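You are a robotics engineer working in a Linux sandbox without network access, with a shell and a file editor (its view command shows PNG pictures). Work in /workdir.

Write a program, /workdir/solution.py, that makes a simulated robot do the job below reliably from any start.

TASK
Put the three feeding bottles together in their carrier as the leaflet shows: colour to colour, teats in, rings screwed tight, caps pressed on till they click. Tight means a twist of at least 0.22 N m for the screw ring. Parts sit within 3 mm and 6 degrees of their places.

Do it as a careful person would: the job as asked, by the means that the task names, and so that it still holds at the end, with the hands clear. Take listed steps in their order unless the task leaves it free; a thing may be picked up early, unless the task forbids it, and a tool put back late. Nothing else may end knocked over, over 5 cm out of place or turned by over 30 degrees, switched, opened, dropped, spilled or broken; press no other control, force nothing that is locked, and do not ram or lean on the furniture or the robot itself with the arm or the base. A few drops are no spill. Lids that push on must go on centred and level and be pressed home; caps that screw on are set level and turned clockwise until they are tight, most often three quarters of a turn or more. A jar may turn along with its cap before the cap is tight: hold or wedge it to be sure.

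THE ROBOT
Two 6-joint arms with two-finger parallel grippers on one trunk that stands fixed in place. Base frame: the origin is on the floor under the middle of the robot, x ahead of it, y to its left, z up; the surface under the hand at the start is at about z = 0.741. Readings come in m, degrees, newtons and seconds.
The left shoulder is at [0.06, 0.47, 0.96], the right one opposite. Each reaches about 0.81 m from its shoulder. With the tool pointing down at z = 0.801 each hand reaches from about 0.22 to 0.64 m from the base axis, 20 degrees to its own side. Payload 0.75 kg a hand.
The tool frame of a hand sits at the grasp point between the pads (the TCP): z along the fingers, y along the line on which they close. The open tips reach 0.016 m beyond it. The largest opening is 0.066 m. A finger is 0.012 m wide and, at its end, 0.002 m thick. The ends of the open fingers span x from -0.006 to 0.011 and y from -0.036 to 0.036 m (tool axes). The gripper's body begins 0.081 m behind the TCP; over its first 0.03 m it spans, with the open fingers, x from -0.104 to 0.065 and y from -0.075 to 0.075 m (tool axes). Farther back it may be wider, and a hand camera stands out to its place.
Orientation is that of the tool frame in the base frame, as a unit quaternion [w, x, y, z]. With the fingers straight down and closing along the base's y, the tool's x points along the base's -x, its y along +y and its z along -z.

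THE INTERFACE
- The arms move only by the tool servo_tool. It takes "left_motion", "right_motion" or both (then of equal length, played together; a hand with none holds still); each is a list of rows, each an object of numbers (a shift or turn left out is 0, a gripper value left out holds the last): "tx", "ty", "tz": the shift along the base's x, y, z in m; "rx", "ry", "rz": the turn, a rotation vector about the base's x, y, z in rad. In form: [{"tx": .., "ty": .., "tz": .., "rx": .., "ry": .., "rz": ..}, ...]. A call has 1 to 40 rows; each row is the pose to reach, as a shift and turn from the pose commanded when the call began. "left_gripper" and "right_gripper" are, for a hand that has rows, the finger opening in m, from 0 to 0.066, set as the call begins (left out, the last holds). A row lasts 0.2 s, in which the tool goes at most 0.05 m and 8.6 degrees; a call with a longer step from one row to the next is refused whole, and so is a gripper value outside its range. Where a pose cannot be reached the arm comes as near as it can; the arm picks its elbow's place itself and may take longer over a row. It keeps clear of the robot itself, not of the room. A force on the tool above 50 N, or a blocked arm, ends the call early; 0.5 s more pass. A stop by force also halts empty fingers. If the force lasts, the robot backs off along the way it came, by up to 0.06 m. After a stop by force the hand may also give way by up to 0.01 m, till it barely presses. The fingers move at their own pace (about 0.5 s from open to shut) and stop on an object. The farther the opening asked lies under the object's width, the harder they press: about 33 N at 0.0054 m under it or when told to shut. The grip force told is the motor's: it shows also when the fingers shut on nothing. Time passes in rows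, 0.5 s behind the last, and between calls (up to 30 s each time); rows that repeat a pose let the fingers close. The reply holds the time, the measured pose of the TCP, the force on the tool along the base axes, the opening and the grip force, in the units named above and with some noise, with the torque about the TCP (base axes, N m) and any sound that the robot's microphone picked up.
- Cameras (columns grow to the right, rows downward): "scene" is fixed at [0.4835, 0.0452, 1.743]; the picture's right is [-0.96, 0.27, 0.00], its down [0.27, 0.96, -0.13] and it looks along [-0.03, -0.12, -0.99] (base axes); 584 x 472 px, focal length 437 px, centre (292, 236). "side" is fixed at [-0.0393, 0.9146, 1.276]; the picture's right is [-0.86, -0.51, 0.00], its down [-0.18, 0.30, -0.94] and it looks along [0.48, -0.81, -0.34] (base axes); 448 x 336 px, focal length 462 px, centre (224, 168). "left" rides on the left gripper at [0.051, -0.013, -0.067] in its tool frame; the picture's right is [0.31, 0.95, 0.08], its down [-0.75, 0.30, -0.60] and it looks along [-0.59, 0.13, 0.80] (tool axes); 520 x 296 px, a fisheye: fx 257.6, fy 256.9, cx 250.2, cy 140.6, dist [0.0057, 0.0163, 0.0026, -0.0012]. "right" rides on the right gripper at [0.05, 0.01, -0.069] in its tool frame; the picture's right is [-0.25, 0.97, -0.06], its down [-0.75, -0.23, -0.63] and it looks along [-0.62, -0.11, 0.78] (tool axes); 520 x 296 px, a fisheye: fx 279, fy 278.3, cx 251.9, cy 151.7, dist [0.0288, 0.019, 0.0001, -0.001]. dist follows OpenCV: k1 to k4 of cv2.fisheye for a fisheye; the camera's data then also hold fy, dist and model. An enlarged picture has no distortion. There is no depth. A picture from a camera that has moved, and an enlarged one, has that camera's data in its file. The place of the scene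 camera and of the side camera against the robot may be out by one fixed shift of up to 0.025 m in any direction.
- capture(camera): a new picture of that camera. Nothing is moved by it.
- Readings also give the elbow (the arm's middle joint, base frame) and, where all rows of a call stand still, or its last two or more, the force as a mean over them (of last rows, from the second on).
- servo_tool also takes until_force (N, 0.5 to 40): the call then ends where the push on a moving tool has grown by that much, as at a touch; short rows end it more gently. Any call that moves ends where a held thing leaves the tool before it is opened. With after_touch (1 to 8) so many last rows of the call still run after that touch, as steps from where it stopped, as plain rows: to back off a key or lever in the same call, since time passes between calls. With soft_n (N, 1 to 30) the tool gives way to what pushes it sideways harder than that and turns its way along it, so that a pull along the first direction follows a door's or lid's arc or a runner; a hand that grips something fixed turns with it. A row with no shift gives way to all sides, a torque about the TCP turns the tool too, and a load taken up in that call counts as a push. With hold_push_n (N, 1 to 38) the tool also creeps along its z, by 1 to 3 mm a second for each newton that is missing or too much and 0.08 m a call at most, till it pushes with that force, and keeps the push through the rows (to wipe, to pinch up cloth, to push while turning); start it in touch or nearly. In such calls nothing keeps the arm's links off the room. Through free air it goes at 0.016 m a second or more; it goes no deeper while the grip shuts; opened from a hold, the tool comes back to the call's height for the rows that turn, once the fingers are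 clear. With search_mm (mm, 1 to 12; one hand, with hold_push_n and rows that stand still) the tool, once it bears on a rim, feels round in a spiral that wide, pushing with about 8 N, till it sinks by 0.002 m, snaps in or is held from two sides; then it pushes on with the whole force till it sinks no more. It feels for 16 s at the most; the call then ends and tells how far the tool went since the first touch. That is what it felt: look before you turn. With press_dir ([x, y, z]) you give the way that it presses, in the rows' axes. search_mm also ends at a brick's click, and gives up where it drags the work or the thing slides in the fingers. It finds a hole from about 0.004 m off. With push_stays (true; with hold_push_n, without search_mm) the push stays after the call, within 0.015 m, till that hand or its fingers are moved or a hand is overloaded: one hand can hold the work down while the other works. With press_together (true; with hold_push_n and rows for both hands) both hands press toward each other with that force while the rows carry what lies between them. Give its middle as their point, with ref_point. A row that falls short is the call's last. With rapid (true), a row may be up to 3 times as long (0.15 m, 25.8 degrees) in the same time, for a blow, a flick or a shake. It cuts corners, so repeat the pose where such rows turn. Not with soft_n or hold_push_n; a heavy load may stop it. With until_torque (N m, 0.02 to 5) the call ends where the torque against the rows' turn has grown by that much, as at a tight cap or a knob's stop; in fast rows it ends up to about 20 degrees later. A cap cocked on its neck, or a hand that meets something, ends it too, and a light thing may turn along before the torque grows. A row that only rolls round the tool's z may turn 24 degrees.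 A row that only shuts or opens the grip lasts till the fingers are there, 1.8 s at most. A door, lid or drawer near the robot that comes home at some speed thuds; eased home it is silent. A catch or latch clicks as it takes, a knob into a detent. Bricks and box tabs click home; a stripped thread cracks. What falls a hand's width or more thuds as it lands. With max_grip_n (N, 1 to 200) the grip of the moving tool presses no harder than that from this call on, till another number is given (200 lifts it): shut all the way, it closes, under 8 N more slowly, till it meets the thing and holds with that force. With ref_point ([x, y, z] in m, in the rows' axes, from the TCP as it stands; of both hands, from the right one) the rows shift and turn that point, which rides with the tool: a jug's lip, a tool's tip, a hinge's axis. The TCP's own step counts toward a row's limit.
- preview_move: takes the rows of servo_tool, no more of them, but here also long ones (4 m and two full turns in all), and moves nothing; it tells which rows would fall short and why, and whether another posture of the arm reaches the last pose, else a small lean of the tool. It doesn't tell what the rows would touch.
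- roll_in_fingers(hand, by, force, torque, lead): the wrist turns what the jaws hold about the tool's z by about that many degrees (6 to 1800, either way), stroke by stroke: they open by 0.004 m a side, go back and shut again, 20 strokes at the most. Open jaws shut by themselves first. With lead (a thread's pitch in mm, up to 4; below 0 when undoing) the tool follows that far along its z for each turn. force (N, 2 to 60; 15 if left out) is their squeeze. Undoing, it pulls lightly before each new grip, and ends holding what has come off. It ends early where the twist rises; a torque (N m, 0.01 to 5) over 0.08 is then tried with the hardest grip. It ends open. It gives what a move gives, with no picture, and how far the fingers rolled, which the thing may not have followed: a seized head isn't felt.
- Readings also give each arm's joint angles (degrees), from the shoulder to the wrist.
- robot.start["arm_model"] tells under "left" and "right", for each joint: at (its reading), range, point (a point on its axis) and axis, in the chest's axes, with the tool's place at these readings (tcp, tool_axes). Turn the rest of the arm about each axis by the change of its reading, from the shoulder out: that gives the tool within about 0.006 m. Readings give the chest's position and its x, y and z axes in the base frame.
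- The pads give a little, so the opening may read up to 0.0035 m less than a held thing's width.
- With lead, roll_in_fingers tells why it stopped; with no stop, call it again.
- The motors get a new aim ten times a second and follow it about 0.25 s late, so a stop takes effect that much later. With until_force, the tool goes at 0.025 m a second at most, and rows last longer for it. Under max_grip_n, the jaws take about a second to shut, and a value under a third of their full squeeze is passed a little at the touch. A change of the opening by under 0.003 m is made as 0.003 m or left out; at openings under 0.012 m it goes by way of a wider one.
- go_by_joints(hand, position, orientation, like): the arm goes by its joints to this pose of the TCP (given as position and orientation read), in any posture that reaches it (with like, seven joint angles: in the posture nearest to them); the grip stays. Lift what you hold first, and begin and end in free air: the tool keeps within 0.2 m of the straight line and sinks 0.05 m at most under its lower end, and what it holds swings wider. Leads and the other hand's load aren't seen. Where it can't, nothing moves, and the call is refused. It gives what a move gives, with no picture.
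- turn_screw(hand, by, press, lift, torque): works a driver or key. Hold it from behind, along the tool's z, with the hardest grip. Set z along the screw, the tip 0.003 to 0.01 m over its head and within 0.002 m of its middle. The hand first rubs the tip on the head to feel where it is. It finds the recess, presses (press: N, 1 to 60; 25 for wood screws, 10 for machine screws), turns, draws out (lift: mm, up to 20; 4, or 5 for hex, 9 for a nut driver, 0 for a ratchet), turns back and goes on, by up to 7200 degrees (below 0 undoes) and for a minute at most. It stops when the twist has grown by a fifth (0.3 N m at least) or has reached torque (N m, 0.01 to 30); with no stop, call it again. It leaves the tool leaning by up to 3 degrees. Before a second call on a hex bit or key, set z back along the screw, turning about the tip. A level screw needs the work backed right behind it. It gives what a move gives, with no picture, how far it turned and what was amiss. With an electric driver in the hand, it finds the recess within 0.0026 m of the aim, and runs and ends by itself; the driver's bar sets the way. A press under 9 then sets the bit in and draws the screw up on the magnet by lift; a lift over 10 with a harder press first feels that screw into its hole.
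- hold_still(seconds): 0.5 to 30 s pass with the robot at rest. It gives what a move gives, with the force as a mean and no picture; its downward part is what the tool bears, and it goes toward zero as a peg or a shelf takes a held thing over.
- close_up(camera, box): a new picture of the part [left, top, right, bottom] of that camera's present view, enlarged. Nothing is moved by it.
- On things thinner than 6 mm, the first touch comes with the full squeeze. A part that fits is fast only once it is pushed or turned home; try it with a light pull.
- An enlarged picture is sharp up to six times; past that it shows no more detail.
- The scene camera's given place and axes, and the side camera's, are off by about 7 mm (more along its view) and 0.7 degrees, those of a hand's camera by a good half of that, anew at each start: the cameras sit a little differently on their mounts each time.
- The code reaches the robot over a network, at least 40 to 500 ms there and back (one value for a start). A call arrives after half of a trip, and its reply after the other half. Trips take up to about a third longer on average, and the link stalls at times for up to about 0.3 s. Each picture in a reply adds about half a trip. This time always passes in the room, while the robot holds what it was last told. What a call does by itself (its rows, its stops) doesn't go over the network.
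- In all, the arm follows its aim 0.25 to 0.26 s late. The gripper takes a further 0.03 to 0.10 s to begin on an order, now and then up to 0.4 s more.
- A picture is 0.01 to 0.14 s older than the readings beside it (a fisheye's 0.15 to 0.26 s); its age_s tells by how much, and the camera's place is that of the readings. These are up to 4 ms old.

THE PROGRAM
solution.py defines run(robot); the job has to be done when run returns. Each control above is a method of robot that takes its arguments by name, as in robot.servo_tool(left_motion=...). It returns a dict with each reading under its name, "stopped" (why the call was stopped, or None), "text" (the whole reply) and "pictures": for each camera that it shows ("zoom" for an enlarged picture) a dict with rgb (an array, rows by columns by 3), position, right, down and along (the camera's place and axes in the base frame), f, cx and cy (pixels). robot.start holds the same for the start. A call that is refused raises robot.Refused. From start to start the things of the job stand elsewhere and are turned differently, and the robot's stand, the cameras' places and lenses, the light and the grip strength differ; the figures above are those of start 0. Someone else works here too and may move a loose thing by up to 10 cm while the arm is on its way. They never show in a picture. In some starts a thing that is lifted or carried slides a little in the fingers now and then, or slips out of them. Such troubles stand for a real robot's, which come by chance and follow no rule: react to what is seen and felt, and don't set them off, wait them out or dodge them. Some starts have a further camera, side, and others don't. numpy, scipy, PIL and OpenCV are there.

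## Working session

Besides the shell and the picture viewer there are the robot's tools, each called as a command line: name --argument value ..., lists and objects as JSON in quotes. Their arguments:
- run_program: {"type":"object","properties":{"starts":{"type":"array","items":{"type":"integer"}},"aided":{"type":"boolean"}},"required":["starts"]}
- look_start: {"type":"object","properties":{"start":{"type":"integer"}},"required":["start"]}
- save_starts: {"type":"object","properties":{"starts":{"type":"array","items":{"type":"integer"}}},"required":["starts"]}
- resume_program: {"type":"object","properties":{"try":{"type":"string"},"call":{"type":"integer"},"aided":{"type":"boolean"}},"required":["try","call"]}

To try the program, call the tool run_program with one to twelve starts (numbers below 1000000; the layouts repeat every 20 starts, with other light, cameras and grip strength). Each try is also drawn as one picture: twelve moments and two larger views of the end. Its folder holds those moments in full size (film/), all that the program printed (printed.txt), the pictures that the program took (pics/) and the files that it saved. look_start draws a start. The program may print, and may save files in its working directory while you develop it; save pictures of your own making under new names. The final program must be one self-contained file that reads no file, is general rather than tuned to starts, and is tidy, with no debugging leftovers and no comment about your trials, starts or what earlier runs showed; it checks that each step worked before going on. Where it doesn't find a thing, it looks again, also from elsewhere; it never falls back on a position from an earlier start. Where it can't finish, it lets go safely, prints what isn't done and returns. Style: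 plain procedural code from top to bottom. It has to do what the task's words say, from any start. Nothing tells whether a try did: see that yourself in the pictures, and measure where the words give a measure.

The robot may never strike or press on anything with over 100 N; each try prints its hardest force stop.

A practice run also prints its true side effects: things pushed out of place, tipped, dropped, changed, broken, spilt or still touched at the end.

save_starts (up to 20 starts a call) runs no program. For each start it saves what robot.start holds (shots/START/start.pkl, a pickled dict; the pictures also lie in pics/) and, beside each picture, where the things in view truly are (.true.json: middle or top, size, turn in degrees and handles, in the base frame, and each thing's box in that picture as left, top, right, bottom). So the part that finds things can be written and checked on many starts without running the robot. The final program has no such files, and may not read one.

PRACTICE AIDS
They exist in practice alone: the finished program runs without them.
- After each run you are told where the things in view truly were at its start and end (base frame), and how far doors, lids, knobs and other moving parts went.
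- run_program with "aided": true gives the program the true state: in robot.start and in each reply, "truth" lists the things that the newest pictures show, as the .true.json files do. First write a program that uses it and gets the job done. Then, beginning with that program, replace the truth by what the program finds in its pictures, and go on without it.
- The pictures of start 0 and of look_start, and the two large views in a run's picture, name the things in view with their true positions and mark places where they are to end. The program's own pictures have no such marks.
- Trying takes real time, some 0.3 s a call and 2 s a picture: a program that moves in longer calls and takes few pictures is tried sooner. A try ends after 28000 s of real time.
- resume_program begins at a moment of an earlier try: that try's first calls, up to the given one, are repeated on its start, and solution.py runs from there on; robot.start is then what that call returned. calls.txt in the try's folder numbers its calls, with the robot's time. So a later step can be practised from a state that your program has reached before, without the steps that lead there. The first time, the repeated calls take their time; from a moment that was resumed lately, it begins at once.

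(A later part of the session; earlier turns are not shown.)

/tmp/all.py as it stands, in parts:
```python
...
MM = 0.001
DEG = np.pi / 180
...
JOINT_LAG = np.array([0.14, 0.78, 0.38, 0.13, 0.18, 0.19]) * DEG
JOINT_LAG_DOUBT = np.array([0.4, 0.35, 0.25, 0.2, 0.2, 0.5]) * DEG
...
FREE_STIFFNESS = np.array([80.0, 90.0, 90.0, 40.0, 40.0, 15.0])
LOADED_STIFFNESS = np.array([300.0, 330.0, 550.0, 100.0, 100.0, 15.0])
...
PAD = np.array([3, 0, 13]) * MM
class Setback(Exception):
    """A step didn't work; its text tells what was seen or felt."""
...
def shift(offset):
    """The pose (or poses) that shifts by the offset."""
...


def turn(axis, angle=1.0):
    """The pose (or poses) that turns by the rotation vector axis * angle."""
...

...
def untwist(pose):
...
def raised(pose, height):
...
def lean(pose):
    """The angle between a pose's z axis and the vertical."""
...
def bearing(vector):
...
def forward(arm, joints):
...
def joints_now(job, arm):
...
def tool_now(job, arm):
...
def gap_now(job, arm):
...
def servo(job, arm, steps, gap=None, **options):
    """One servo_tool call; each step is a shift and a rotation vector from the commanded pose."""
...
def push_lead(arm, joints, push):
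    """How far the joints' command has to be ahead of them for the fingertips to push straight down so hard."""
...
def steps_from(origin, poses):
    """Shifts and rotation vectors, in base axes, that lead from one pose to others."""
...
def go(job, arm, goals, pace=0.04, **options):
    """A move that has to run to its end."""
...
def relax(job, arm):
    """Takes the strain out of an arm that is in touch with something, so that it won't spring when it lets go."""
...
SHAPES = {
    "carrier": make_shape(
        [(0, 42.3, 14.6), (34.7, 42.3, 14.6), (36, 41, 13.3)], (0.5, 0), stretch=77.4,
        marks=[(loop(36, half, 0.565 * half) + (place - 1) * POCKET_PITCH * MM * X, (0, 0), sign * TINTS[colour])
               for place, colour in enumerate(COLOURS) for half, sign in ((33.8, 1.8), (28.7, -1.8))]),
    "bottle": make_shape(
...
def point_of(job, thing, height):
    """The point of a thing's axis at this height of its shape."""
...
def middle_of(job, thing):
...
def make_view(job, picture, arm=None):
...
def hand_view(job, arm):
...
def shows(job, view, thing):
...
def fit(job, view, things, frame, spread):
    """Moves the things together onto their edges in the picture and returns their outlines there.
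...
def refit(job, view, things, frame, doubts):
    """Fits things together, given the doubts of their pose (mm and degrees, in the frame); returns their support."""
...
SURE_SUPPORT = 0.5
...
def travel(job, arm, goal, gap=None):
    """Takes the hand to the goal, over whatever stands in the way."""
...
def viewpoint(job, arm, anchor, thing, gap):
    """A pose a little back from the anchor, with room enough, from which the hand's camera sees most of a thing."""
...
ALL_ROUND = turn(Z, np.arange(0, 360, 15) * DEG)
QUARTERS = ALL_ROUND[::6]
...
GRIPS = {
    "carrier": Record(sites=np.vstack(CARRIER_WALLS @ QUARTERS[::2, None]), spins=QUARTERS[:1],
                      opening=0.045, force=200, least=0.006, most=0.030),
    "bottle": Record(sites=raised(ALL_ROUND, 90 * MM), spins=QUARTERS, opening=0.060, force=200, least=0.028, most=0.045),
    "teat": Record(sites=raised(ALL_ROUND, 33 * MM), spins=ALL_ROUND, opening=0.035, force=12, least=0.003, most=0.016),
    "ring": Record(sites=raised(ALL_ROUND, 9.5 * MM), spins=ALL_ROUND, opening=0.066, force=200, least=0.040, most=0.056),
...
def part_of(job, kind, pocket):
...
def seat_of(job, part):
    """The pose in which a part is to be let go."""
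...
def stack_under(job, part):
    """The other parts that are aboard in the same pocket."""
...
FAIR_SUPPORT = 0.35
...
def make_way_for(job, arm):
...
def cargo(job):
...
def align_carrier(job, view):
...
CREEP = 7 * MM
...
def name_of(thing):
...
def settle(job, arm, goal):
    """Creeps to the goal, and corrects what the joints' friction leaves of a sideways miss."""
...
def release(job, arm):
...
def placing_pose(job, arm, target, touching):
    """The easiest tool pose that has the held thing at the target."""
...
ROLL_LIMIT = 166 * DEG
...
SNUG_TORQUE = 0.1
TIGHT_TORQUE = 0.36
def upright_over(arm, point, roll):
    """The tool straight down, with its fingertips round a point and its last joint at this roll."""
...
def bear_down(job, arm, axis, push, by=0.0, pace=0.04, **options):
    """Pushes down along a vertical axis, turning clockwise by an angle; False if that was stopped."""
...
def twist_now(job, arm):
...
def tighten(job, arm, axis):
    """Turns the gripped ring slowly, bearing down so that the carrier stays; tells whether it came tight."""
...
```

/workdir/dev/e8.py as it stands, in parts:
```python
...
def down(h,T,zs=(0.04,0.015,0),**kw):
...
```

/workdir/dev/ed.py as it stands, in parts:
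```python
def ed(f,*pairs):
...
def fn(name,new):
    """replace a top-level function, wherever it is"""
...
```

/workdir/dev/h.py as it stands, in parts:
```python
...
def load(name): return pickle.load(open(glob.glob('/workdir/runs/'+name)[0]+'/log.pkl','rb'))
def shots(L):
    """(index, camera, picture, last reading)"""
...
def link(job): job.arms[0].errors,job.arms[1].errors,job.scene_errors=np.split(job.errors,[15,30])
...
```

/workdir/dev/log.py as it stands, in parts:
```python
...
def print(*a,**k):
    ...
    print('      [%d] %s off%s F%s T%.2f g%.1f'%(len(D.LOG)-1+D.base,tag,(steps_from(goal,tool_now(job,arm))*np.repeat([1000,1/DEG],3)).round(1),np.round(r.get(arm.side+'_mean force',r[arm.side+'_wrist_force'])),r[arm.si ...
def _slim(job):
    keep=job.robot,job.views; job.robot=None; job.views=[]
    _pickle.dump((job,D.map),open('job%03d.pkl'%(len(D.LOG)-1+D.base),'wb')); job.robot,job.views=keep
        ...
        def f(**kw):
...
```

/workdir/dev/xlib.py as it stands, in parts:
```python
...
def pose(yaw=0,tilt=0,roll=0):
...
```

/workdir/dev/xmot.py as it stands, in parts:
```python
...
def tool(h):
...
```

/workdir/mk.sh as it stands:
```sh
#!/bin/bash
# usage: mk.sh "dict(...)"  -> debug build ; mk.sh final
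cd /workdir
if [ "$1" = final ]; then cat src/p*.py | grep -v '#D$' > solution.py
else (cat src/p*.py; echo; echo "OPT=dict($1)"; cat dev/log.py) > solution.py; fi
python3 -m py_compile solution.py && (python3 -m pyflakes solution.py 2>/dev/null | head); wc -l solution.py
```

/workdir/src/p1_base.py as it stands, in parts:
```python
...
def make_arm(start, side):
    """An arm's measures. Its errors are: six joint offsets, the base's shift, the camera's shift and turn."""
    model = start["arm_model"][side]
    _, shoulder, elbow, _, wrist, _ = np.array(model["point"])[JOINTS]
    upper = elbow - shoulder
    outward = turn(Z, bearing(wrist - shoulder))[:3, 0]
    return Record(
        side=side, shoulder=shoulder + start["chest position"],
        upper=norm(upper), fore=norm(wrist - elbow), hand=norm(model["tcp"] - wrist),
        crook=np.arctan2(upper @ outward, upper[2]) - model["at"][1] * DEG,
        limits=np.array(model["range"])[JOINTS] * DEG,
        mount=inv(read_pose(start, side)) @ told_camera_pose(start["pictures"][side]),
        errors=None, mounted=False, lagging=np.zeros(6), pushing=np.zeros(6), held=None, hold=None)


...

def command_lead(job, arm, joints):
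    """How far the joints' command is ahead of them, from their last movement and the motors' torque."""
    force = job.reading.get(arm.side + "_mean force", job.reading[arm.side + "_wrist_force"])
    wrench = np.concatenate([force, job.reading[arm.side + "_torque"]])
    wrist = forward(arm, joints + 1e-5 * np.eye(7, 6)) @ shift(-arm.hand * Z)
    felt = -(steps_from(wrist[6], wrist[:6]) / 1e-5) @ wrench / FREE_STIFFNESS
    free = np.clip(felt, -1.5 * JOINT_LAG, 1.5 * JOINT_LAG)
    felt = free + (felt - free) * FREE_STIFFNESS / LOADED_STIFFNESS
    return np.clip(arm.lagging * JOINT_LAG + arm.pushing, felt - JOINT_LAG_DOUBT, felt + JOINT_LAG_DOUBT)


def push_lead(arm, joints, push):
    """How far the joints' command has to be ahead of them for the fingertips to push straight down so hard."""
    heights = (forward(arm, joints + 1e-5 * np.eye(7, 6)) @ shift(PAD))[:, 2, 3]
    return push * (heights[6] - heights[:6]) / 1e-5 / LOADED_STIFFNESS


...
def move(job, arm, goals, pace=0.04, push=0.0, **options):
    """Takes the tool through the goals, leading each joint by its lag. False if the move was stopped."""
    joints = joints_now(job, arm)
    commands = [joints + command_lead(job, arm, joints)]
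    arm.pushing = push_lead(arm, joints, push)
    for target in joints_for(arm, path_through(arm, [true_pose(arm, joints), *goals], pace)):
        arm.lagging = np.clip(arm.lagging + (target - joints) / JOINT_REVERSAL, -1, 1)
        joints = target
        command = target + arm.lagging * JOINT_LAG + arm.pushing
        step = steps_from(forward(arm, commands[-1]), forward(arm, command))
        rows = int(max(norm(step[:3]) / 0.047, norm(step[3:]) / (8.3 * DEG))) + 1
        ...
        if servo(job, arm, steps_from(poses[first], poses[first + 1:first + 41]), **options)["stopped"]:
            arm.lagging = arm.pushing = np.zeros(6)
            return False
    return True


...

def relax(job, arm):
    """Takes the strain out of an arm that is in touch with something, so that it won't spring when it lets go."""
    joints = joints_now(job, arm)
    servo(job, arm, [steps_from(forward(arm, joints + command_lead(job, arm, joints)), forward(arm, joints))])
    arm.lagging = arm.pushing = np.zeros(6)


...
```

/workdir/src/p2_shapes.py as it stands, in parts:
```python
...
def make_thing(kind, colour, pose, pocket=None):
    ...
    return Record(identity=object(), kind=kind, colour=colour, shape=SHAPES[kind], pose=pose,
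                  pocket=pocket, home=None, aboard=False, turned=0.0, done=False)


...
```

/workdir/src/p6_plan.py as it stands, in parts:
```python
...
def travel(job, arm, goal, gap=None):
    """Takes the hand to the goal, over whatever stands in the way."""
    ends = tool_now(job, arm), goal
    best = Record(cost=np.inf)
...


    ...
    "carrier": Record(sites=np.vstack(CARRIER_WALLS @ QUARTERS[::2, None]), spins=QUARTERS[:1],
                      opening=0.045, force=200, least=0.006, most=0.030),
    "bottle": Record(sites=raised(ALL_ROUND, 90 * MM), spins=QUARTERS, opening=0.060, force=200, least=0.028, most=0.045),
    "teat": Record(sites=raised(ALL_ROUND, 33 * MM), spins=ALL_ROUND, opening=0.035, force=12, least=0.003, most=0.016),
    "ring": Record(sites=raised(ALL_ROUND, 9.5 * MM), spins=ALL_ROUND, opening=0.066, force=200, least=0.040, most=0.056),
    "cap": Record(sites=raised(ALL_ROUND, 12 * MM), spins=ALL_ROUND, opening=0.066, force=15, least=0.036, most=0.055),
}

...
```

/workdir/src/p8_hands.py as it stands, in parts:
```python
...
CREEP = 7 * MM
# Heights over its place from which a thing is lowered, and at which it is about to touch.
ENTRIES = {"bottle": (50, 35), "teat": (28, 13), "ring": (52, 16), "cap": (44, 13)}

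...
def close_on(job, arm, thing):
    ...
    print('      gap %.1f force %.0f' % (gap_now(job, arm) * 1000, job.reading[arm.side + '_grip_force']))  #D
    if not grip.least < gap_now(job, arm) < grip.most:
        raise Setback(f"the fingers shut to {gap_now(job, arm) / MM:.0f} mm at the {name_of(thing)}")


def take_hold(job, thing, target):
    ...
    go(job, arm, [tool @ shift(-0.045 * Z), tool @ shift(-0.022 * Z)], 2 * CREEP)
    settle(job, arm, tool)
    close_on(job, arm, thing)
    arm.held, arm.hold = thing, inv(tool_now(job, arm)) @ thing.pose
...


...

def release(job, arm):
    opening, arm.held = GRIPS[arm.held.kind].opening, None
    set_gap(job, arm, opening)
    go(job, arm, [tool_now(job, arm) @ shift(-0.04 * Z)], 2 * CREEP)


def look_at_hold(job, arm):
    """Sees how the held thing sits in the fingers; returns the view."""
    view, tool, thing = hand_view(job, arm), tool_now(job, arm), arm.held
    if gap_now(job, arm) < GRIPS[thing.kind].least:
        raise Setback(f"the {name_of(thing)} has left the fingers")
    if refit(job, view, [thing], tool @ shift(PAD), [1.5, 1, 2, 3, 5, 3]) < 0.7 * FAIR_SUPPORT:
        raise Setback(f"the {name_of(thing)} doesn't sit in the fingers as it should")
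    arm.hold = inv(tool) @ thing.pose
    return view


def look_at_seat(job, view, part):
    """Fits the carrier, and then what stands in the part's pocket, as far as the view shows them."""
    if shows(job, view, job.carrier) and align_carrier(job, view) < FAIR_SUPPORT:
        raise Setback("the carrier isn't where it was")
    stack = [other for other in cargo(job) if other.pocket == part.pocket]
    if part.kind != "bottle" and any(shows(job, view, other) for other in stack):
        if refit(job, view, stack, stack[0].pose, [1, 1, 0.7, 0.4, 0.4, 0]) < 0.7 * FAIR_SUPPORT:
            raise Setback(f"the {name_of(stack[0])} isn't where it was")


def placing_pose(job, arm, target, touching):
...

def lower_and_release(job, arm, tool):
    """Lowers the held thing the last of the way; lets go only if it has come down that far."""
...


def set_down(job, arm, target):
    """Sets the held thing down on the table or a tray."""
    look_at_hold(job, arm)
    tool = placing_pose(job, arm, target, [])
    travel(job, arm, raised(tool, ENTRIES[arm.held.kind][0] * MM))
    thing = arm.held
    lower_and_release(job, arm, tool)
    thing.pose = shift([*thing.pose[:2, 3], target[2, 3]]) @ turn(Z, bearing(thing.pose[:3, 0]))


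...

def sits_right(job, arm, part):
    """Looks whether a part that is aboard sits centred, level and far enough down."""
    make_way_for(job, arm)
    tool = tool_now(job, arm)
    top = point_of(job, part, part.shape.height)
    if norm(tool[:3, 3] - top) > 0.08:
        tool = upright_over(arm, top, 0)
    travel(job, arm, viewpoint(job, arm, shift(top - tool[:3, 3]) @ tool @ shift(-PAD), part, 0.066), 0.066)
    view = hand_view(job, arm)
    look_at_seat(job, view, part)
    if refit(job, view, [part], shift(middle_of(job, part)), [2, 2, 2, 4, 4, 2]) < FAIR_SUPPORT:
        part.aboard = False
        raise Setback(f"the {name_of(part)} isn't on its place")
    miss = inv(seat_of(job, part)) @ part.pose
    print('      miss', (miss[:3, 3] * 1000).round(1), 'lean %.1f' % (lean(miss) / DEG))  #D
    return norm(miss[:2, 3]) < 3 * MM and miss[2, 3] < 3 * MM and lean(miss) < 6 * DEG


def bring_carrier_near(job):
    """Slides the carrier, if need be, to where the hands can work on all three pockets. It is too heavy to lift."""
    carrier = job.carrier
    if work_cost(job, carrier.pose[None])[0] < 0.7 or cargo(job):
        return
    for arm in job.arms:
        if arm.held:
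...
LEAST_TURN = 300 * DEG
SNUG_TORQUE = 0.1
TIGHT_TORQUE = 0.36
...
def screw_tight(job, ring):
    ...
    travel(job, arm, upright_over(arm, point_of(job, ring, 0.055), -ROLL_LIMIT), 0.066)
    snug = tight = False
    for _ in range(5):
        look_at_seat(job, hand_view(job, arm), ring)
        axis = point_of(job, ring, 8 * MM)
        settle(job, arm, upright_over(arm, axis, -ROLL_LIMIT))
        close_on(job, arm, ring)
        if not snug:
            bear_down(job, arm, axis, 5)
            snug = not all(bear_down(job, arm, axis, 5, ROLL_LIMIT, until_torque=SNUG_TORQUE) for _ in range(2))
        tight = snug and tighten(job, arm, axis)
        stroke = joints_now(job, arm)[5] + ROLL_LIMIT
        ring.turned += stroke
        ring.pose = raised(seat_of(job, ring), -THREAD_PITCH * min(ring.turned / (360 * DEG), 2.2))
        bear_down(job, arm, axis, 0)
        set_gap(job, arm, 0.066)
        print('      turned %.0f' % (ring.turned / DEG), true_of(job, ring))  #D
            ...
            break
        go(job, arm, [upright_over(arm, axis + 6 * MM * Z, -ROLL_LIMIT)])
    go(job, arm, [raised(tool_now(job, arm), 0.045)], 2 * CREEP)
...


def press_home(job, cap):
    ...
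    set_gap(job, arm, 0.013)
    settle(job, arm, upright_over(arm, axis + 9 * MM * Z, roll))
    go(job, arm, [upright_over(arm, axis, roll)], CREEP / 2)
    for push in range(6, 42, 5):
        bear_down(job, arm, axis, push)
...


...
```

View /workdir/v/a.png

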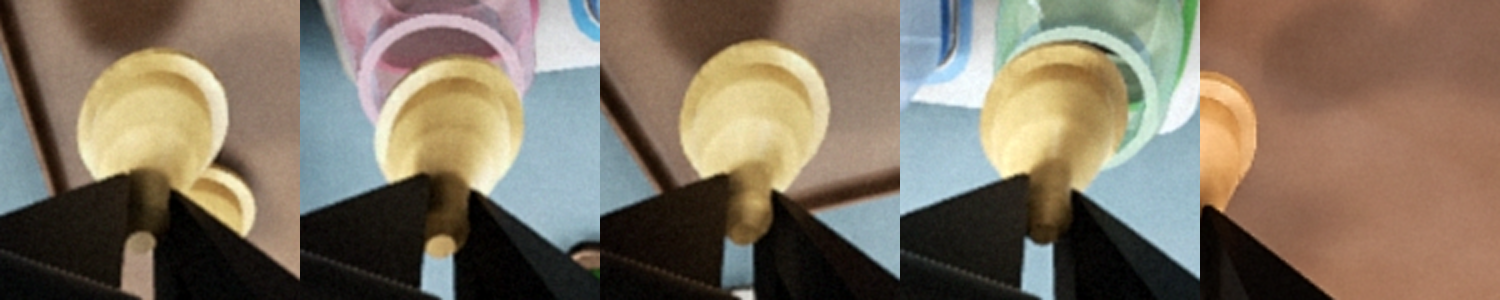

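```bash
cd /workdir && cat > dev/t13.py <<'EOF'
from h import *
def note_fit(*a): pass
for run,items in(('024_start103',((113,'pink'),(131,'blue'),(151,'green'))),('024_start101',((116,'pink'),(136,'blue'),(155,'green'))),('024_start102',((117,'pink'),))):
    L=load(run)
    for n,col in items:
        job,_=pickle.load(open('runs/%s/job%03d.pkl'%(run,n),'rb')); link(job); arm=job.arms[0]; t=part_of(job,'teat',col)
        g=next(i for i in range(n,len(L)) if L[i][1].get('left_gripper')==0); job.reading=L[g][2]
        hold=inv(tool_now(job,arm))@t.pose; hold[1,3]=0
        i,c,pic,r=next(s for s in shots(L) if s[0]>g); job.reading=r; v=make_view(job,pic,arm); tool=tool_now(job,arm); res=[]
        for sx,sy in product((1,1.02,1.04,1.07),np.arange(.7,.95,.02)):
            S=inv(hold)@shift(PAD)@np.diag([sx,sy,1,1])@shift(-PAD)@hold
            t.pose=tool@hold@S; s=refit(job,v,[t],tool@shift(PAD),[1.5,1,2,3,5,3]); res.append((s,sx,sy,untwist(inv(tool@shift(PAD))@t.pose@inv(S)@inv(hold)@shift(PAD))*np.repeat([1000,57.3],3)))
        res.sort(key=lambda x:-x[0]); print(run,col,'size %.3f gap %.1f F %.0f'%(job.size,r['left_finger_gap']*1000,r['left_grip_force']),*['%.2f(%.2f %.2f)'%x[:3] for x in res[:4]],res[0][3])
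EOF
python3 dev/t13.py
```

```text
Traceback (most recent call last):
  File "/workdir/dev/t13.py", line 12, in <module>
    t.pose=tool@hold@S; s=refit(job,v,[t],tool@shift(PAD),[1.5,1,2,3,5,3]); res.append((s,sx,sy,untwist(inv(tool@shift(PAD))@t.pose@inv(S)@inv(hold)@shift(PAD))*np.repeat([1000,57.3],3)))
                          ~~~~~^^^^^^^^^^^^^^^^^^^^^^^^^^^^^^^^^^^^^^^^^^^
  File "/tmp/all.py", line 580, in refit
    note_fit(job, view, things, lines, frame, before)  #D
    ^^^^^^^^
NameError: name 'note_fit' is not defined
```

```bash
cd /workdir && cat >> dev/h.py <<'EOF'
def note_fit(*a): pass
def note_move(*a): pass
def true_of(*a): return ''
def job_at(run,n):
    job,_=pickle.load(open(glob.glob('/workdir/runs/'+run)[0]+'/job%03d.pkl'%n,'rb')); link(job)
    for t in [job.carrier,*job.parts]: t.shape=SHAPES[t.kind]
    return job
EOF
python3 dev/t13.py
```

```text
024_start103 pink size 1.010 gap 8.4 F 14 0.80(1.00 0.80) 0.78(1.04 0.80) 0.76(1.02 0.80) 0.76(1.00 0.82) [-0.32 -0.08 -0.06 -0.7  -0.5   0.09]
024_start103 blue size 1.010 gap 8.4 F 14 0.91(1.00 0.80) 0.86(1.00 0.78) 0.84(1.00 0.82) 0.84(1.02 0.80) [ 0.03  0.17  0.14 -1.02  0.03 -0.64]
024_start103 green size 1.010 gap 8.4 F 14 0.90(1.00 0.78) 0.88(1.02 0.78) 0.86(1.00 0.80) 0.86(1.00 0.82) [-0.71 -0.05 -1.23 -0.27 -0.75 -0.37]
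024_start101 pink size 0.991 gap 6.7 F 10 0.73(1.02 0.70) 0.72(1.04 0.70) 0.71(1.00 0.70) 0.69(1.07 0.70) [-0.38  0.02  1.78 -0.33  0.72 -0.49]
024_start101 blue size 0.991 gap 6.8 F 10 0.65(1.02 0.70) 0.61(1.00 0.70) 0.60(1.04 0.70) 0.59(1.07 0.70) [-1.89  0.19  2.32  0.29 -3.08  0.3 ]
024_start101 green size 0.991 gap 6.7 F 12 0.67(1.02 0.70) 0.64(1.07 0.70) 0.63(1.02 0.72) 0.61(1.00 0.70) [-0.91  0.25  1.18 -0.48 -3.24  0.28]
024_start102 pink size 1.038 gap 9.6 F 10 0.90(1.02 0.84) 0.90(1.00 0.84) 0.90(1.02 0.86) 0.88(1.00 0.88) [-0.46 -0.03 -0.94  0.54  0.28 -0.4 ]
```

```bash
cd /workdir && cat > /tmp/e.py <<'EOF'
import sys; sys.path.insert(0,'dev')
from ed import *
fn('settle','''
def descend(job, arm, goal):
    """Lowers the tool in short steps, each of which also works off most of the sideways miss that the joints'
    friction leaves. Returns how far above the goal it ends."""
    way = (tool_now(job, arm) - goal)[2, 3]
    if way > 22 * MM:
        go(job, arm, [raised(goal, 10 * MM)], CREEP)
    allowance = (tool_now(job, arm) - goal)[2, 3] + 3 * MM
    while True:
        miss = ((tool_now(job, arm) - goal) @ (arm.hold if arm.held else shift(PAD)))[:3, 3]
        note_step_down(job, arm, miss)  #D
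        drop = min(5 * MM, miss[2], allowance)
        if drop < 1 * MM:
            print()  #D
            return miss[2]
        allowance -= drop
        if servo(job, arm, [np.r_[np.clip(-0.7 * miss[:2], -1.5 * MM, 1.5 * MM), -drop, 0, 0, 0]])["stopped"]:
            raise Setback(f"the {arm.side} arm was stopped: {job.reading['stopped']}")
''')
ed('p8','''    settle(job, arm, tool)
    close_on''','''    go(job, arm, [tool], CREEP)
    note_move(job, arm, tool)  #D
    if norm((tool_now(job, arm) - tool)[:3, 3]) > 7 * MM:
        raise Setback(f"the {arm.side} hand stopped short of the {name_of(thing)}")
    close_on''',
'''# Heights over its place from which a thing is lowered, and at which it is about to touch.
ENTRIES = {"bottle": (50, 35), "teat": (28, 13), "ring": (52, 16), "cap": (44, 13)}''',
'''# Heights over its place from which a thing is lowered, and at which it is looked at once more.
ENTRIES = {"bottle": (62, 38), "teat": (40, 16), "ring": (52, 16), "cap": (44, 16)}''',
'''    opening, arm.held = GRIPS[arm.held.kind].opening, None
''','''    relax(job, arm)
    opening, arm.held = GRIPS[arm.held.kind].opening, None
''',
'''    relax(job, arm)
    carrier.pose = shift(carrier.pose[:3, 3] * [1, 1, 0]) @ turn(Z, bearing(carrier.pose[:3, 0]))
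    release(job, arm)
''','''    release(job, arm)
    carrier.pose = shift(carrier.pose[:3, 3] * [1, 1, 0]) @ turn(Z, bearing(carrier.pose[:3, 0]))
''',
'''        settle(job, arm, upright_over(arm, axis, -ROLL_LIMIT))
''','''        if descend(job, arm, upright_over(arm, axis, -ROLL_LIMIT)) > 4 * MM:
            raise Setback(f"the fingers don't get down round the {name_of(ring)}")
''',
'''axis + 6 * MM * Z, -ROLL''','''axis + 10 * MM * Z, -ROLL''',
'''    settle(job, arm, upright_over(arm, axis + 9 * MM * Z, roll))
    go(job, arm, [upright_over(arm, axis, roll)], CREEP / 2)
''','''    descend(job, arm, upright_over(arm, axis + 2 * MM * Z, roll))
''')
fn('look_at_hold','''
def look_at_hold(job, arm):
    """Sees how the held thing sits in the fingers, which squeeze it if it is soft; returns the view."""
    view, tool, thing = hand_view(job, arm), tool_now(job, arm), arm.held
    grip = GRIPS[thing.kind]
    if gap_now(job, arm) < grip.least:
        raise Setback(f"the {name_of(thing)} has left the fingers")
    share = (gap_now(job, arm) + 1 * MM) / (job.size * grip.width)
    fits = []
    for squeeze in np.minimum(share + np.array([-0.025, 0, 0.025]), 1) if grip.soft else [1]:
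        squeezed = inv(arm.hold) @ np.diag([1, squeeze, 1, 1]) @ arm.hold
        thing.pose = tool @ arm.hold @ squeezed
        support = refit(job, view, [thing], tool @ shift(PAD), [1.5, 0.7, 2, 2, 5, 2])
        fits.append(Record(support=support, pose=thing.pose @ inv(squeezed)))
    best = max(fits, key=lambda fit: fit.support)
    if best.support < FAIR_SUPPORT:
        raise Setback(f"the {name_of(thing)} doesn't sit in the fingers as it should")
    thing.pose, arm.hold = best.pose, inv(tool) @ best.pose
    return view
''')
fn('look_at_seat','''
def look_at_seat(job, view, part):
    """Fits the carrier, and then what stands in the part's pocket, as far as the view shows them."""
    if shows(job, view, job.carrier) and align_carrier(job, view) < FAIR_SUPPORT:
        raise Setback("the carrier isn't where it was")
    stack = [other for other in cargo(job) if other.pocket == part.pocket]
    if any(shows(job, view, other) for other in stack):
        if refit(job, view, stack, stack[0].pose, [1, 1, 0.7, 0.4, 0.4, 0]) < 0.7 * FAIR_SUPPORT:
            raise Setback(f"the {name_of(stack[-1])} isn't where it was")
''')
fn('lower_and_release','')
fn('set_down','''
def set_down(job, arm, target):
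    """Sets the held thing down on the table or a tray."""
    thing, tool = arm.held, placing_pose(job, arm, target, [])
    travel(job, arm, raised(tool, 0.04))
    descend(job, arm, raised(tool, -1 * MM))
    release(job, arm)
    thing.pose = raised(thing.pose, (target - thing.pose)[2, 3])
''')
fn('put_on','''
def lower_to_seat(job, arm, part):
    """Lowers the held part, guided by a look from afar and one from close by; tells whether it came right down."""
    entry, near = np.array(ENTRIES[part.kind]) * MM
    under = [job.carrier, *stack_under(job, part)]
    tool = placing_pose(job, arm, seat_of(job, part), under)
    spin = inv(seat_of(job, part)) @ tool @ arm.hold

    def over(height):
        return raised(seat_of(job, part), height) @ spin @ inv(arm.hold)

    travel(job, arm, viewpoint(job, arm, over(entry - 0.03), under[-1], gap_now(job, arm)))
    look_at_seat(job, look_at_hold(job, arm), part)
    travel(job, arm, over(entry))
    descend(job, arm, over(near))
    look_at_seat(job, look_at_hold(job, arm), part)
    if part.kind != "bottle" or descend(job, arm, over(near / 2)) < 4 * MM:
        descend(job, arm, over(-1 * MM))
    look_at_hold(job, arm)
    miss = inv(seat_of(job, part)) @ part.pose
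    print('      down', (miss[:3, 3] * 1000).round(1), 'lean %.1f' % (lean(miss) / DEG))  #D
    if miss[2, 3] < 2.2 * MM and lean(miss) < 3.5 * DEG:
        return True
    go(job, arm, [raised(tool_now(job, arm), entry - miss[2, 3])], CREEP)
    return False


def put_on(job, arm, part):
    """Sets the held part into its pocket or on its bottle."""
    make_way_for(job, arm)
    look_at_hold(job, arm)
    if not any(lower_to_seat(job, arm, part) for _ in range(3)):
        raise Setback(f"the {name_of(part)} doesn't go down to its place")
    release(job, arm)
    part.aboard, part.pose = True, seat_of(job, part)
''')
fn('sits_right','''
def sits_right(job, arm, part):
    """Looks whether a part that is aboard sits centred, level and far enough down."""
    make_way_for(job, arm)
    tool = tool_now(job, arm)
    top = point_of(job, part, part.shape.height)
    if norm(tool[:3, 3] - top) > 0.08:
        tool = upright_over(arm, top, 0)
    travel(job, arm, viewpoint(job, arm, shift(top - tool[:3, 3]) @ tool @ shift(-PAD), part, 0.066), 0.066)
    view = hand_view(job, arm)
    on_carrier = inv(job.carrier.pose) @ part.pose
    if shows(job, view, job.carrier) and align_carrier(job, view) < 0.7 * FAIR_SUPPORT:
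        raise Setback("the carrier isn't where it was")
    for doubts in ([2, 2, 2, 3, 3, 2], [5, 5, 4, 15, 15, 5], [3, 3, 3, 8, 8, 3]):
        support = refit(job, view, [part], shift(middle_of(job, part)), doubts)
        if support > SURE_SUPPORT + 0.15:
            break
    if support < FAIR_SUPPORT:
        part.aboard = False
        raise Setback(f"the {name_of(part)} isn't on its place")
    miss = inv(seat_of(job, part)) @ part.pose
    print('      miss', (miss[:3, 3] * 1000).round(1), 'lean %.1f' % (lean(miss) / DEG))  #D
    return norm(miss[:2, 3]) < 3.5 * MM and miss[2, 3] < 3 * MM and lean(miss) < 6 * DEG
'''.replace('''    on_carrier = inv(job.carrier.pose) @ part.pose\n''',''))
ed('p6','''    """Takes the hand to the goal, over whatever stands in the way."""
''','''    """Takes the hand to the goal, over whatever stands in the way; an empty hand takes on the gap."""
    gap = None if arm.held else gap
''','''                      opening=0.045, force=200, least=0.006, most=0.030),
    "bottle": Record(sites=raised(ALL_ROUND, 90 * MM), spins=QUARTERS, opening=0.060, force=200, least=0.028, most=0.045),
    "teat": Record(sites=raised(ALL_ROUND, 33 * MM), spins=ALL_ROUND, opening=0.035, force=12, least=0.003, most=0.016),
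    "ring": Record(sites=raised(ALL_ROUND, 9.5 * MM), spins=ALL_ROUND, opening=0.066, force=200, least=0.040, most=0.056),
    "cap": Record(sites=raised(ALL_ROUND, 12 * MM), spins=ALL_ROUND, opening=0.066, force=15, least=0.036, most=0.055),
''','''                      opening=0.045, force=200, least=0.006, width=0.024, soft=False),
    "bottle": Record(sites=raised(ALL_ROUND, 90 * MM), spins=QUARTERS,
                     opening=0.060, force=200, least=0.028, width=0.040, soft=False),
    "teat": Record(sites=raised(ALL_ROUND, 33 * MM), spins=ALL_ROUND,
                   opening=0.035, force=9, least=0.003, width=0.0117, soft=True),
    "ring": Record(sites=raised(ALL_ROUND, 9.5 * MM), spins=ALL_ROUND,
                   opening=0.066, force=200, least=0.038, width=0.051, soft=False),
    "cap": Record(sites=raised(ALL_ROUND, 12 * MM), spins=ALL_ROUND,
                  opening=0.066, force=15, least=0.036, width=0.049, soft=True),
''')
ed('p8','''< gap_now(job, arm) < grip.most:''','''< gap_now(job, arm) < grip.width + 5 * MM:''')
ed('/workdir/dev/log.py','''def _slim''','''def note_step_down(job,arm,miss):
    print(' (%.1f %.1f %.1f|%.0f)'%(*(miss*1000),job.reading[arm.side+'_wrist_force'][2]),end='')
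def _slim''')
EOF
python3 /tmp/e.py && ./mk.sh "setbacks=2,resume='/workdir/runs/024_start103/job151.pkl'"
```

```text
1672 solution.py
```

resume_program --try "024_start103" --call 151 --aided true

```text
start 103: the program ran to its end; ended at 484 s after 106 calls; force stops 0; side effects: none; picture: runs/026_start103/film.png
truly, at the start (base frame, m): bottle carrier middle [0.55, 0.026, 0.753], turned 40.0 degrees; feeding bottle middle [0.433, 0.304, 0.788], turned -177.0 degrees; bottle teat middle [0.458, 0.211, 0.76], turned 135.0 degrees; feeding bottle middle [0.569, 0.357, 0.788], turned 140.0 degrees; bottle teat middle [0.509, 0.229, 0.76], turned -129.0 degrees; feeding bottle middle [0.499, 0.334, 0.788], turned -106.0 degrees; bottle teat middle [0.582, 0.244, 0.76], turned 12.0 degrees; screw ring middle [0.6, -0.12, 0.749], turned -9.0 degrees; teat cap middle [0.629, -0.207, 0.758], turned 177.0 degrees; screw ring middle [0.539, -0.153, 0.749], turned -100.0 degrees; teat cap middle [0.486, -0.265, 0.758], turned 164.0 degrees; screw ring middle [0.444, -0.194, 0.749], turned 137.0 degrees; teat cap middle [0.579, -0.259, 0.758], turned -80.0 degrees; bottle drying tray middle [0.509, 0.288, 0.741], turned -78.0 degrees; ring drying tray middle [0.551, -0.209, 0.741], turned -67.0 degrees
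truly, at the end (base frame, m): bottle carrier middle [0.303, -0.007, 0.753], turned 41.0 degrees; feeding bottle middle [0.243, -0.059, 0.792], turned -142.0 degrees; bottle teat middle [0.243, -0.058, 0.856], turned 69.0 degrees; feeding bottle middle [0.303, -0.007, 0.792], turned 41.0 degrees; bottle teat middle [0.304, -0.007, 0.856], turned -180.0 degrees; feeding bottle middle [0.361, 0.045, 0.792], turned -140.0 degrees; bottle teat middle [0.361, 0.046, 0.856], turned -22.0 degrees; screw ring middle [0.243, -0.059, 0.844], turned -115.0 degrees; teat cap middle [0.629, -0.207, 0.758], turned 177.0 degrees; screw ring middle [0.539, -0.153, 0.749], turned -100.0 degrees; teat cap middle [0.486, -0.265, 0.758], turned 164.0 degrees; screw ring middle [0.444, -0.194, 0.749], turned 137.0 degrees; teat cap middle [0.579, -0.259, 0.758], turned -80.0 degrees; bottle drying tray middle [0.508, 0.288, 0.741], turned -78.0 degrees
Setback: the fingers don't get down round the pink ring
Setback: the fingers don't get down round the pink ring
Not done: pink ring, blue ring, green ring, pink cap, blue cap, green cap
cpu 5 s, calls 107
```

```bash
cd /workdir; head -120 runs/026_start103/out.txt | cut -c1-150
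```

```text
==== green teat call 151 t 285
   grasp left cost 0.08 tilt 16 strain 0.00 crowd 0.00 [-23.  45.  75.  -2.  44.   7.]
    #153 fit teat sup 0.85 share 0.67 d[ 0.1 -0.1  0.   0.   0.   0. ] E[-0.2  0.2 -0. ] tilt 0/0
      [155]  off[-0.4 -1.   0.7 -0.2 -0.1 -0.3] F[-6.  3.  3.] T-0.02 g35.0
      gap 9.7 force 8
    #158 fit held teat sup 0.86 share 0.49 d[ 0.   0.2 -0.6 -0.5 -0.5  0.2] E[0.3 0.5 0.1] tilt 1/1
    #158 fit held teat sup 0.86 share 0.46 d[-0.3  0.4  0.4 -0.7 -0.3  0.2] E[ 0.8  0.4 -0.8] tilt 1/1
    #158 fit held teat sup 0.79 share 0.48 d[-0.6  0.4  1.1 -0.6 -0.   0.3] E[ 1.2  0.2 -1.3] tilt 1/1
   place cost 0.00 [-53.  28.  86.  -5.  51.  13.]
    #160 fit held teat sup 0.85 share 0.48 d[-0.1  0.2  0.  -0.3 -0.7  0.4] E[-0.2  0.8 -1.4] tilt 0/1
    #160 fit held teat sup 0.87 share 0.47 d[-0.4  0.3  0.9 -0.3 -0.6  0.3] E[ 0.2  0.4 -2.2] tilt 0/1
    #160 fit held teat sup 0.79 share 0.47 d[-0.6  0.3  1.6 -0.5 -0.4  0.2] E[ 0.4  0.1 -2.7] tilt 0/1
    #160 fit carrier+ sup 0.72 share 0.38 d[ 0.5 -0.3  0.   0.   0.  -0.2] E[-0.9  1.9 -0.1] tilt 0/0 yaw 0
    #160 fit bottle sup 0.77 share 0.47 d[-0.4  0.1 -0.1 -0.  -0.1 -0. ] E[ 0.2  1.6 -0.3] tilt 0/0 yaw 1
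 (-0.3 -0.2 9.4|2) (-1.3 1.0 4.0|2) (-1.1 0.7 -0.8|2)
    #165 fit held teat sup 0.88 share 0.48 d[ 0.1  0.  -0.5  0.3 -0.  -0. ] E[ 0.   0.3 -2.2] tilt 1/1
    #165 fit held teat sup 0.88 share 0.46 d[-0.3  0.1  0.6  0.1  0.2  0.1] E[ 0.4 -0.2 -3.1] tilt 1/1
    #165 fit held teat sup 0.77 share 0.45 d[-0.5  0.1  1.2  0.1  0.5 -0.1] E[ 0.6 -0.5 -3.7] tilt 1/1
    #165 fit bottle sup 0.72 share 0.22 d[-0.2  0.1 -0.  -0.  -0.  -0. ] E[-0.1  1.5 -0.3] tilt 0/0 yaw 1
 (-0.9 0.8 16.6|2) (0.3 -0.8 12.9|2) (-0.1 -0.4 7.7|3) (0.2 -0.9 3.0|2) (0.0 -0.3 0.5|2)
    #170 fit held teat sup 0.85 share 0.48 d[ 0.1  0.  -0.2  0.2 -0.3  0.1] E[-0.1  0.3 -1.2] tilt 1/1
    #170 fit held teat sup 0.82 share 0.47 d[-0.1  0.1  0.6 -0.  -0.4  0.2] E[ 0.2 -0.1 -1.9] tilt 1/1
    #170 fit held teat sup 0.74 share 0.50 d[-0.3  0.2  1.1 -0.2 -0.6  0. ] E[ 0.5 -0.3 -2.3] tilt 1/1
      down [-0.2 -0.3 -0.4] lean 0.7
    #175 fit teat sup 0.86 share 0.59 d[-0.   0.1 -0.5  0.1  0.2 -0. ] E[ 0.8  0.6 -1.4] tilt 0/0
      miss [ 0.   0.2 -0.5] lean 0.2
==== pink ring call 175 t 314
   grasp right cost 0.91 tilt 23 strain 0.17 crowd 0.12 [ 31.  58.  57.  10.  41. -19.]
    #178 fit ring sup 0.93 share 0.86 d[-1.2 -0.6  0.   0.   0.   0. ] E[-1.2 -1.1  0.4] tilt 0/0
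      [180]  off[-0.3 -0.8  0.6  0.2 -0.   0.2] F[-9. -4.  3.] T0.01 g66.0
      gap 49.9 force 33
    #183 fit held ring sup 0.91 share 0.76 d[-0.8 -0.1  0.8  0.  -0.5 -0.1] E[-0.3 -0.3 -0.1] tilt 0/0
   place cost 0.00 [ 65.  15. 114.   8.  27. -11.]
    #185 fit held ring sup 0.88 share 0.76 d[-0.3 -0.1  0.3 -0.  -0.1 -0. ] E[-0.2  0.8  0.1] tilt 1/0
    #185 fit teat+ sup 0.51 share 0.25 d[-0.5 -0.6 -0.2 -0.1 -0.2  0. ] E[-0.9  0.2 -1.1] tilt 0/0
 (0.1 1.5 9.3|3) (-0.2 1.2 5.0|3) (-0.8 0.4 1.4|3) (-1.2 0.5 0.0|2)
    #191 fit held ring sup 0.91 share 0.76 d[ 0.   0.  -0.   0.1 -0.  -0.1] E[-0.1  0.7 -0.4] tilt 1/0
    #191 fit teat+ sup 0.59 share 0.29 d[-0.3  0.2 -0.1 -0.1 -0.1 -0. ] E[-1.6  0.1 -1.2] tilt 0/0
 (-0.6 0.6 17.2|2) (-1.0 0.1 11.5|3) (-0.3 0.4 6.6|3) (0.1 -0.3 1.5|3) (0.5 0.1 0.8|4)
    #196 fit held ring sup 0.90 share 0.68 d[-0.1 -0.   0.1  0.1 -0.5 -0. ] E[ 0.   0.2 -0.8] tilt 1/1
      down [ 0.6 -0.2 -0.2] lean 0.5
    #201 fit ring sup 0.86 share 0.80 d[-0.2  0.2 -0.1  0.7 -0.6  0.1] E[ 0.2  0.3 -0.7] tilt 0/1
      miss [ 0.2  0.3 -0.1] lean 0.9
    #203 fit ring+ sup 0.89 share 1.00 d[-0.2  0.3  0.1 -0.1  0.  -0. ] E[ 0.   0.3 -0.5] tilt 0/0
 (0.0 0.5 9.8|3) (0.2 0.6 4.6|2) (-0.3 -0.3 0.1|2)
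      gap 50.4 force 33
      [208] push 5 roll -166 off[-0.1 -0.1 -0.1  0.  -0.1  0.1] F[-2. -5.  6.] T-0.02 g50.4
      [209] stopped: stopped in row 7 (right hand): the torque grew by the amount asked; the commanded pose is now the measured one; heard: None
      [209] push 5 roll -130 off[ 0.3  0.3  1.1 -0.2  0.2 -0.1] F[-1. -4.  1.] T-0.05 g50.4
      [210] push 16 roll -131 off[-0.2 -0.2 -0.   0.2 -0.  -0.1] F[3. 4. 7.] T-0.04 g50.4
      [211] push 16 roll -106 off[-0.5 -0.3  0.2 -0.4 -0.2  0.4] F[-2. -4.  3.] T-0.02 g50.4
      [212] push 16 roll -106 off[-0.1  0.1 -0.2 -0.1  0.   0. ] F[1. 6. 6.] T0.08 g50.4
      [213] push 16 roll -80 off[-0.6 -0.6  0.1  0.2 -0.1  0.1] F[-1.  0.  4.] T0.03 g50.4
      [214] push 20 roll -80 off[ 0.2  0.3 -0.  -0.3  0.   0.1] F[-5. -7. 13.] T0.08 g50.4
      [215] push 20 roll -54 off[-0.8  0.4  0.2 -0.2 -0.8  0.9] F[-1. -2.  5.] T0.06 g50.4
      [216] push 24 roll -54 off[ 0.   0.2 -0.1 -0.2 -0.2  0.3] F[-3. -5.  6.] T0.03 g50.4
      [217] push 24 roll -29 off[ 0.  -0.2 -0.  -0.1 -0.2  0.3] F[-0. -1.  5.] T0.01 g50.4
      [218] push 24 roll -29 off[ 0.  -0.2  0.  -0.1 -0.2  0.3] F[0. 2. 6.] T0.04 g50.4
      [219] push 24 roll -3 off[ 0.  -0.2 -0.1 -0.2 -0.2  0.3] F[-1. -4.  4.] T0.02 g50.4
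      [220] push 0 roll -3 off[ 0.5 -0.2  0.5 -0.1 -0.2  0.1] F[ 1.  4. -4.] T0.01 g50.4
      turned 163 E[0.  1.3 0.1] tilt 0/0
    #223 fit ring+ sup 0.72 share 0.85 d[-0.2 -0.2  0.  -0.  -0.  -0. ] E[-0.1  0.9  0.1] tilt 0/0
 (0.8 -0.0 13.3|-3) (1.6 1.7 13.4|-0) (1.7 2.0 11.0|-1) (1.1 2.0 8.0|0) (0.3 0.1 5.2|0)
Setback: the fingers don't get down round the pink ring
     at call 227
    #235 fit carrier+ sup 0.81 share 0.81 d[-0.7 -0.9  0.   0.   0.   0. ] E[-0.8  0.8 -0.1] tilt 0/0 yaw 0
   ring 0.91#0 0.91#1 next 0.00   cap 0.88#0 0.86#1 0.84#2 next 0.00 missing []
==== pink ring call 235 t 431
    #237 fit carrier+ sup 0.61 share 0.34 d[ 0.5 -0.1  0.   0.   0.  -0.2] E[-0.4  1.1 -0.1] tilt 0/0 yaw -0
    #237 fit ring sup 0.83 share 1.00 d[-0.3  0.6 -0.5  0.8 -0.8  0. ] E[-0.   0.8 -0.3] tilt 0/1
      miss [ 0.4  0.7 -1.8] lean 1.1
    #239 fit ring+ sup 0.88 share 1.00 d[ 0.4  0.7 -0.5 -0.2  0.2  0. ] E[0.2 1.4 1. ] tilt 0/0
 (0.2 -0.5 9.8|2) (0.4 -0.6 4.6|3) (-0.4 -0.3 0.0|3)
      gap 48.8 force 33
      [244] push 5 roll -166 off[-0.2 -0.3 -0.3  0.2  0.2 -0.3] F[1. 4. 9.] T0.05 g48.8
      [245] push 5 roll 0 off[ 0.6  0.5  0.7 -1.   0.1  0.3] F[ 1. -0.  1.] T0.02 g48.8
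      [246] push 5 roll 166 off[-0.4 -0.3 -0.3 -0.2 -0.   0.1] F[ 2.  3. -1.] T0.00 g48.8
      [247] push 0 roll 166 off[-0.2 -0.6  0.1  0.2  0.1 -0.2] F[ 3.  6. -2.] T0.02 g48.8
      turned 495 E[ 0.2  1.4 -1.1] tilt 0/0
    #251 fit ring+ sup 0.71 share 0.83 d[-0.4 -0.3  0.3  0.1 -0.1  0. ] E[ 0.   0.7 -0.8] tilt 0/0
 (0.5 1.8 15.0|-3) (1.1 3.8 14.3|-0) (0.5 2.6 10.5|0) (0.1 1.6 7.1|-1) (-0.4 0.1 4.6|0)
Setback: the fingers don't get down round the pink ring
     at call 255
      travel lack 0.008
Not done: pink ring, blue ring, green ring, pink cap, blue cap, green cap
```

```bash
cd /workdir && tail -2 runs/026_start103/calls.txt | cut -c1-150; cat > /tmp/e.py <<'EOF'
import sys; sys.path.insert(0,'dev')
from ed import *
fn('command_lead','''
def lead_under(arm, joints, point, wrench):
    """How far the joints' command is ahead of them when they bear a force and torque at a point of the tool."""
    poses = forward(arm, joints + 1e-5 * np.eye(7, 6)) @ shift(point)
    lead = -(steps_from(poses[6], poses[:6]) / 1e-5) @ wrench / FREE_STIFFNESS
    free = np.clip(lead, -1.5 * JOINT_LAG, 1.5 * JOINT_LAG)
    return free + (lead - free) * FREE_STIFFNESS / LOADED_STIFFNESS


def command_lead(job, arm, joints):
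    """How far the joints' command is ahead of them now, from their last movement and the motors' torque."""
    force = job.reading.get(arm.side + "_mean force", job.reading[arm.side + "_wrist_force"])
    felt = lead_under(arm, joints, -arm.hand * Z, np.concatenate([force, job.reading[arm.side + "_torque"]]))
    return np.clip(arm.lead, felt - JOINT_LAG_DOUBT, felt + JOINT_LAG_DOUBT)
''')
fn('push_lead','')
ed('p1','''    arm.pushing = push_lead(arm, joints, push)
''','''    pushing = lead_under(arm, joints, PAD, np.r_[push * Z, 0, 0, 0])
''','''        command = target + arm.lagging * JOINT_LAG + arm.pushing
''','''        arm.lead = np.where(abs(pushing) > JOINT_LAG, pushing, arm.lagging * JOINT_LAG)
        command = target + arm.lead
''','''            arm.lagging = arm.pushing = np.zeros(6)
            return False''','''            arm.lagging = arm.lead = np.zeros(6)
            return False''','''))])
    arm.lagging = arm.pushing =''','''))])
    arm.lagging = arm.lead =''','pushing=np.zeros(6)','lead=np.zeros(6)')
ed('p8','''    if way > 22 * MM:
        go(job, arm, [raised(goal, 10 * MM)], CREEP)
''','''    if way > 22 * MM or arm.lagging[1] <= 0:
        go(job, arm, [raised(goal, min(10 * MM, 0.6 * way))], CREEP)
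''')
fn('look_at_hold','''
def look_at_hold(job, arm):
    """Sees how the held thing sits in the fingers, which squeeze it if it is soft; returns the view."""
    view, tool, thing = hand_view(job, arm), tool_now(job, arm), arm.held
    grip = GRIPS[thing.kind]
    if gap_now(job, arm) < grip.least:
        raise Setback(f"the {name_of(thing)} has left the fingers")
    squeeze = min((gap_now(job, arm) + 0.5 * MM) / (job.size * grip.width), 1) if grip.soft else 1
    squeezed = inv(arm.hold) @ np.diag([1, squeeze, 1, 1]) @ arm.hold
    thing.pose = tool @ arm.hold @ squeezed
    support = refit(job, view, [thing], tool @ shift(PAD), [1.5, 0.7, 1.5, 2, 5, 2])
    thing.pose = thing.pose @ inv(squeezed)
    if support < FAIR_SUPPORT:
        raise Setback(f"the {name_of(thing)} doesn't sit in the fingers as it should")
    arm.hold = inv(tool) @ thing.pose
    return view
''')
ed('p6','width=0.0117','width=0.0112')
fn('tighten','''
def turn_ring(job, arm, ring, axis):
    """One stroke with the gripped ring: briskly while it runs free; once it is snug slowly, and bearing down so that
    the carrier doesn't turn along. Tells whether it came tight."""
    for _ in range(12):
        if joints_now(job, arm)[5] > ROLL_LIMIT - 4 * DEG:
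            break
        if ring.snug:
            bear_down(job, arm, axis, 20)
            whole = bear_down(job, arm, axis, 20, 25 * DEG, 3 * MM,
                              until_torque=max(TIGHT_TORQUE - twist_now(job, arm), 0.05))
            if twist_now(job, arm) > TIGHT_TORQUE:
                return True
        else:
            whole = bear_down(job, arm, axis, 7, ROLL_LIMIT, until_torque=SNUG_TORQUE)
        ring.snug = not whole or twist_now(job, arm) > 0.7 * SNUG_TORQUE
    return False
''')
ed('p8','''    snug = tight = False
''','','''        if not snug:
            bear_down(job, arm, axis, 5)
            snug = not all(bear_down(job, arm, axis, 5, ROLL_LIMIT, until_torque=SNUG_TORQUE) for _ in range(2))
        tight = snug and tighten(job, arm, axis)
''','''        tight = turn_ring(job, arm, ring, axis)
''','SNUG_TORQUE = 0.1','SNUG_TORQUE = 0.14','''        bear_down(job, arm, axis, 0)
        set_gap''','''        relax(job, arm)
        set_gap''','''    bear_down(job, arm, axis, 0)
    go(''','''    relax(job, arm)
    go(''')
ed('p2','turned=0.0,','turned=0.0, snug=False,')
EOF
python3 /tmp/e.py && ./mk.sh "setbacks=3"
```

```text
256 484.4 s servo_tool
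257 484.5 s capture
1670 solution.py
```

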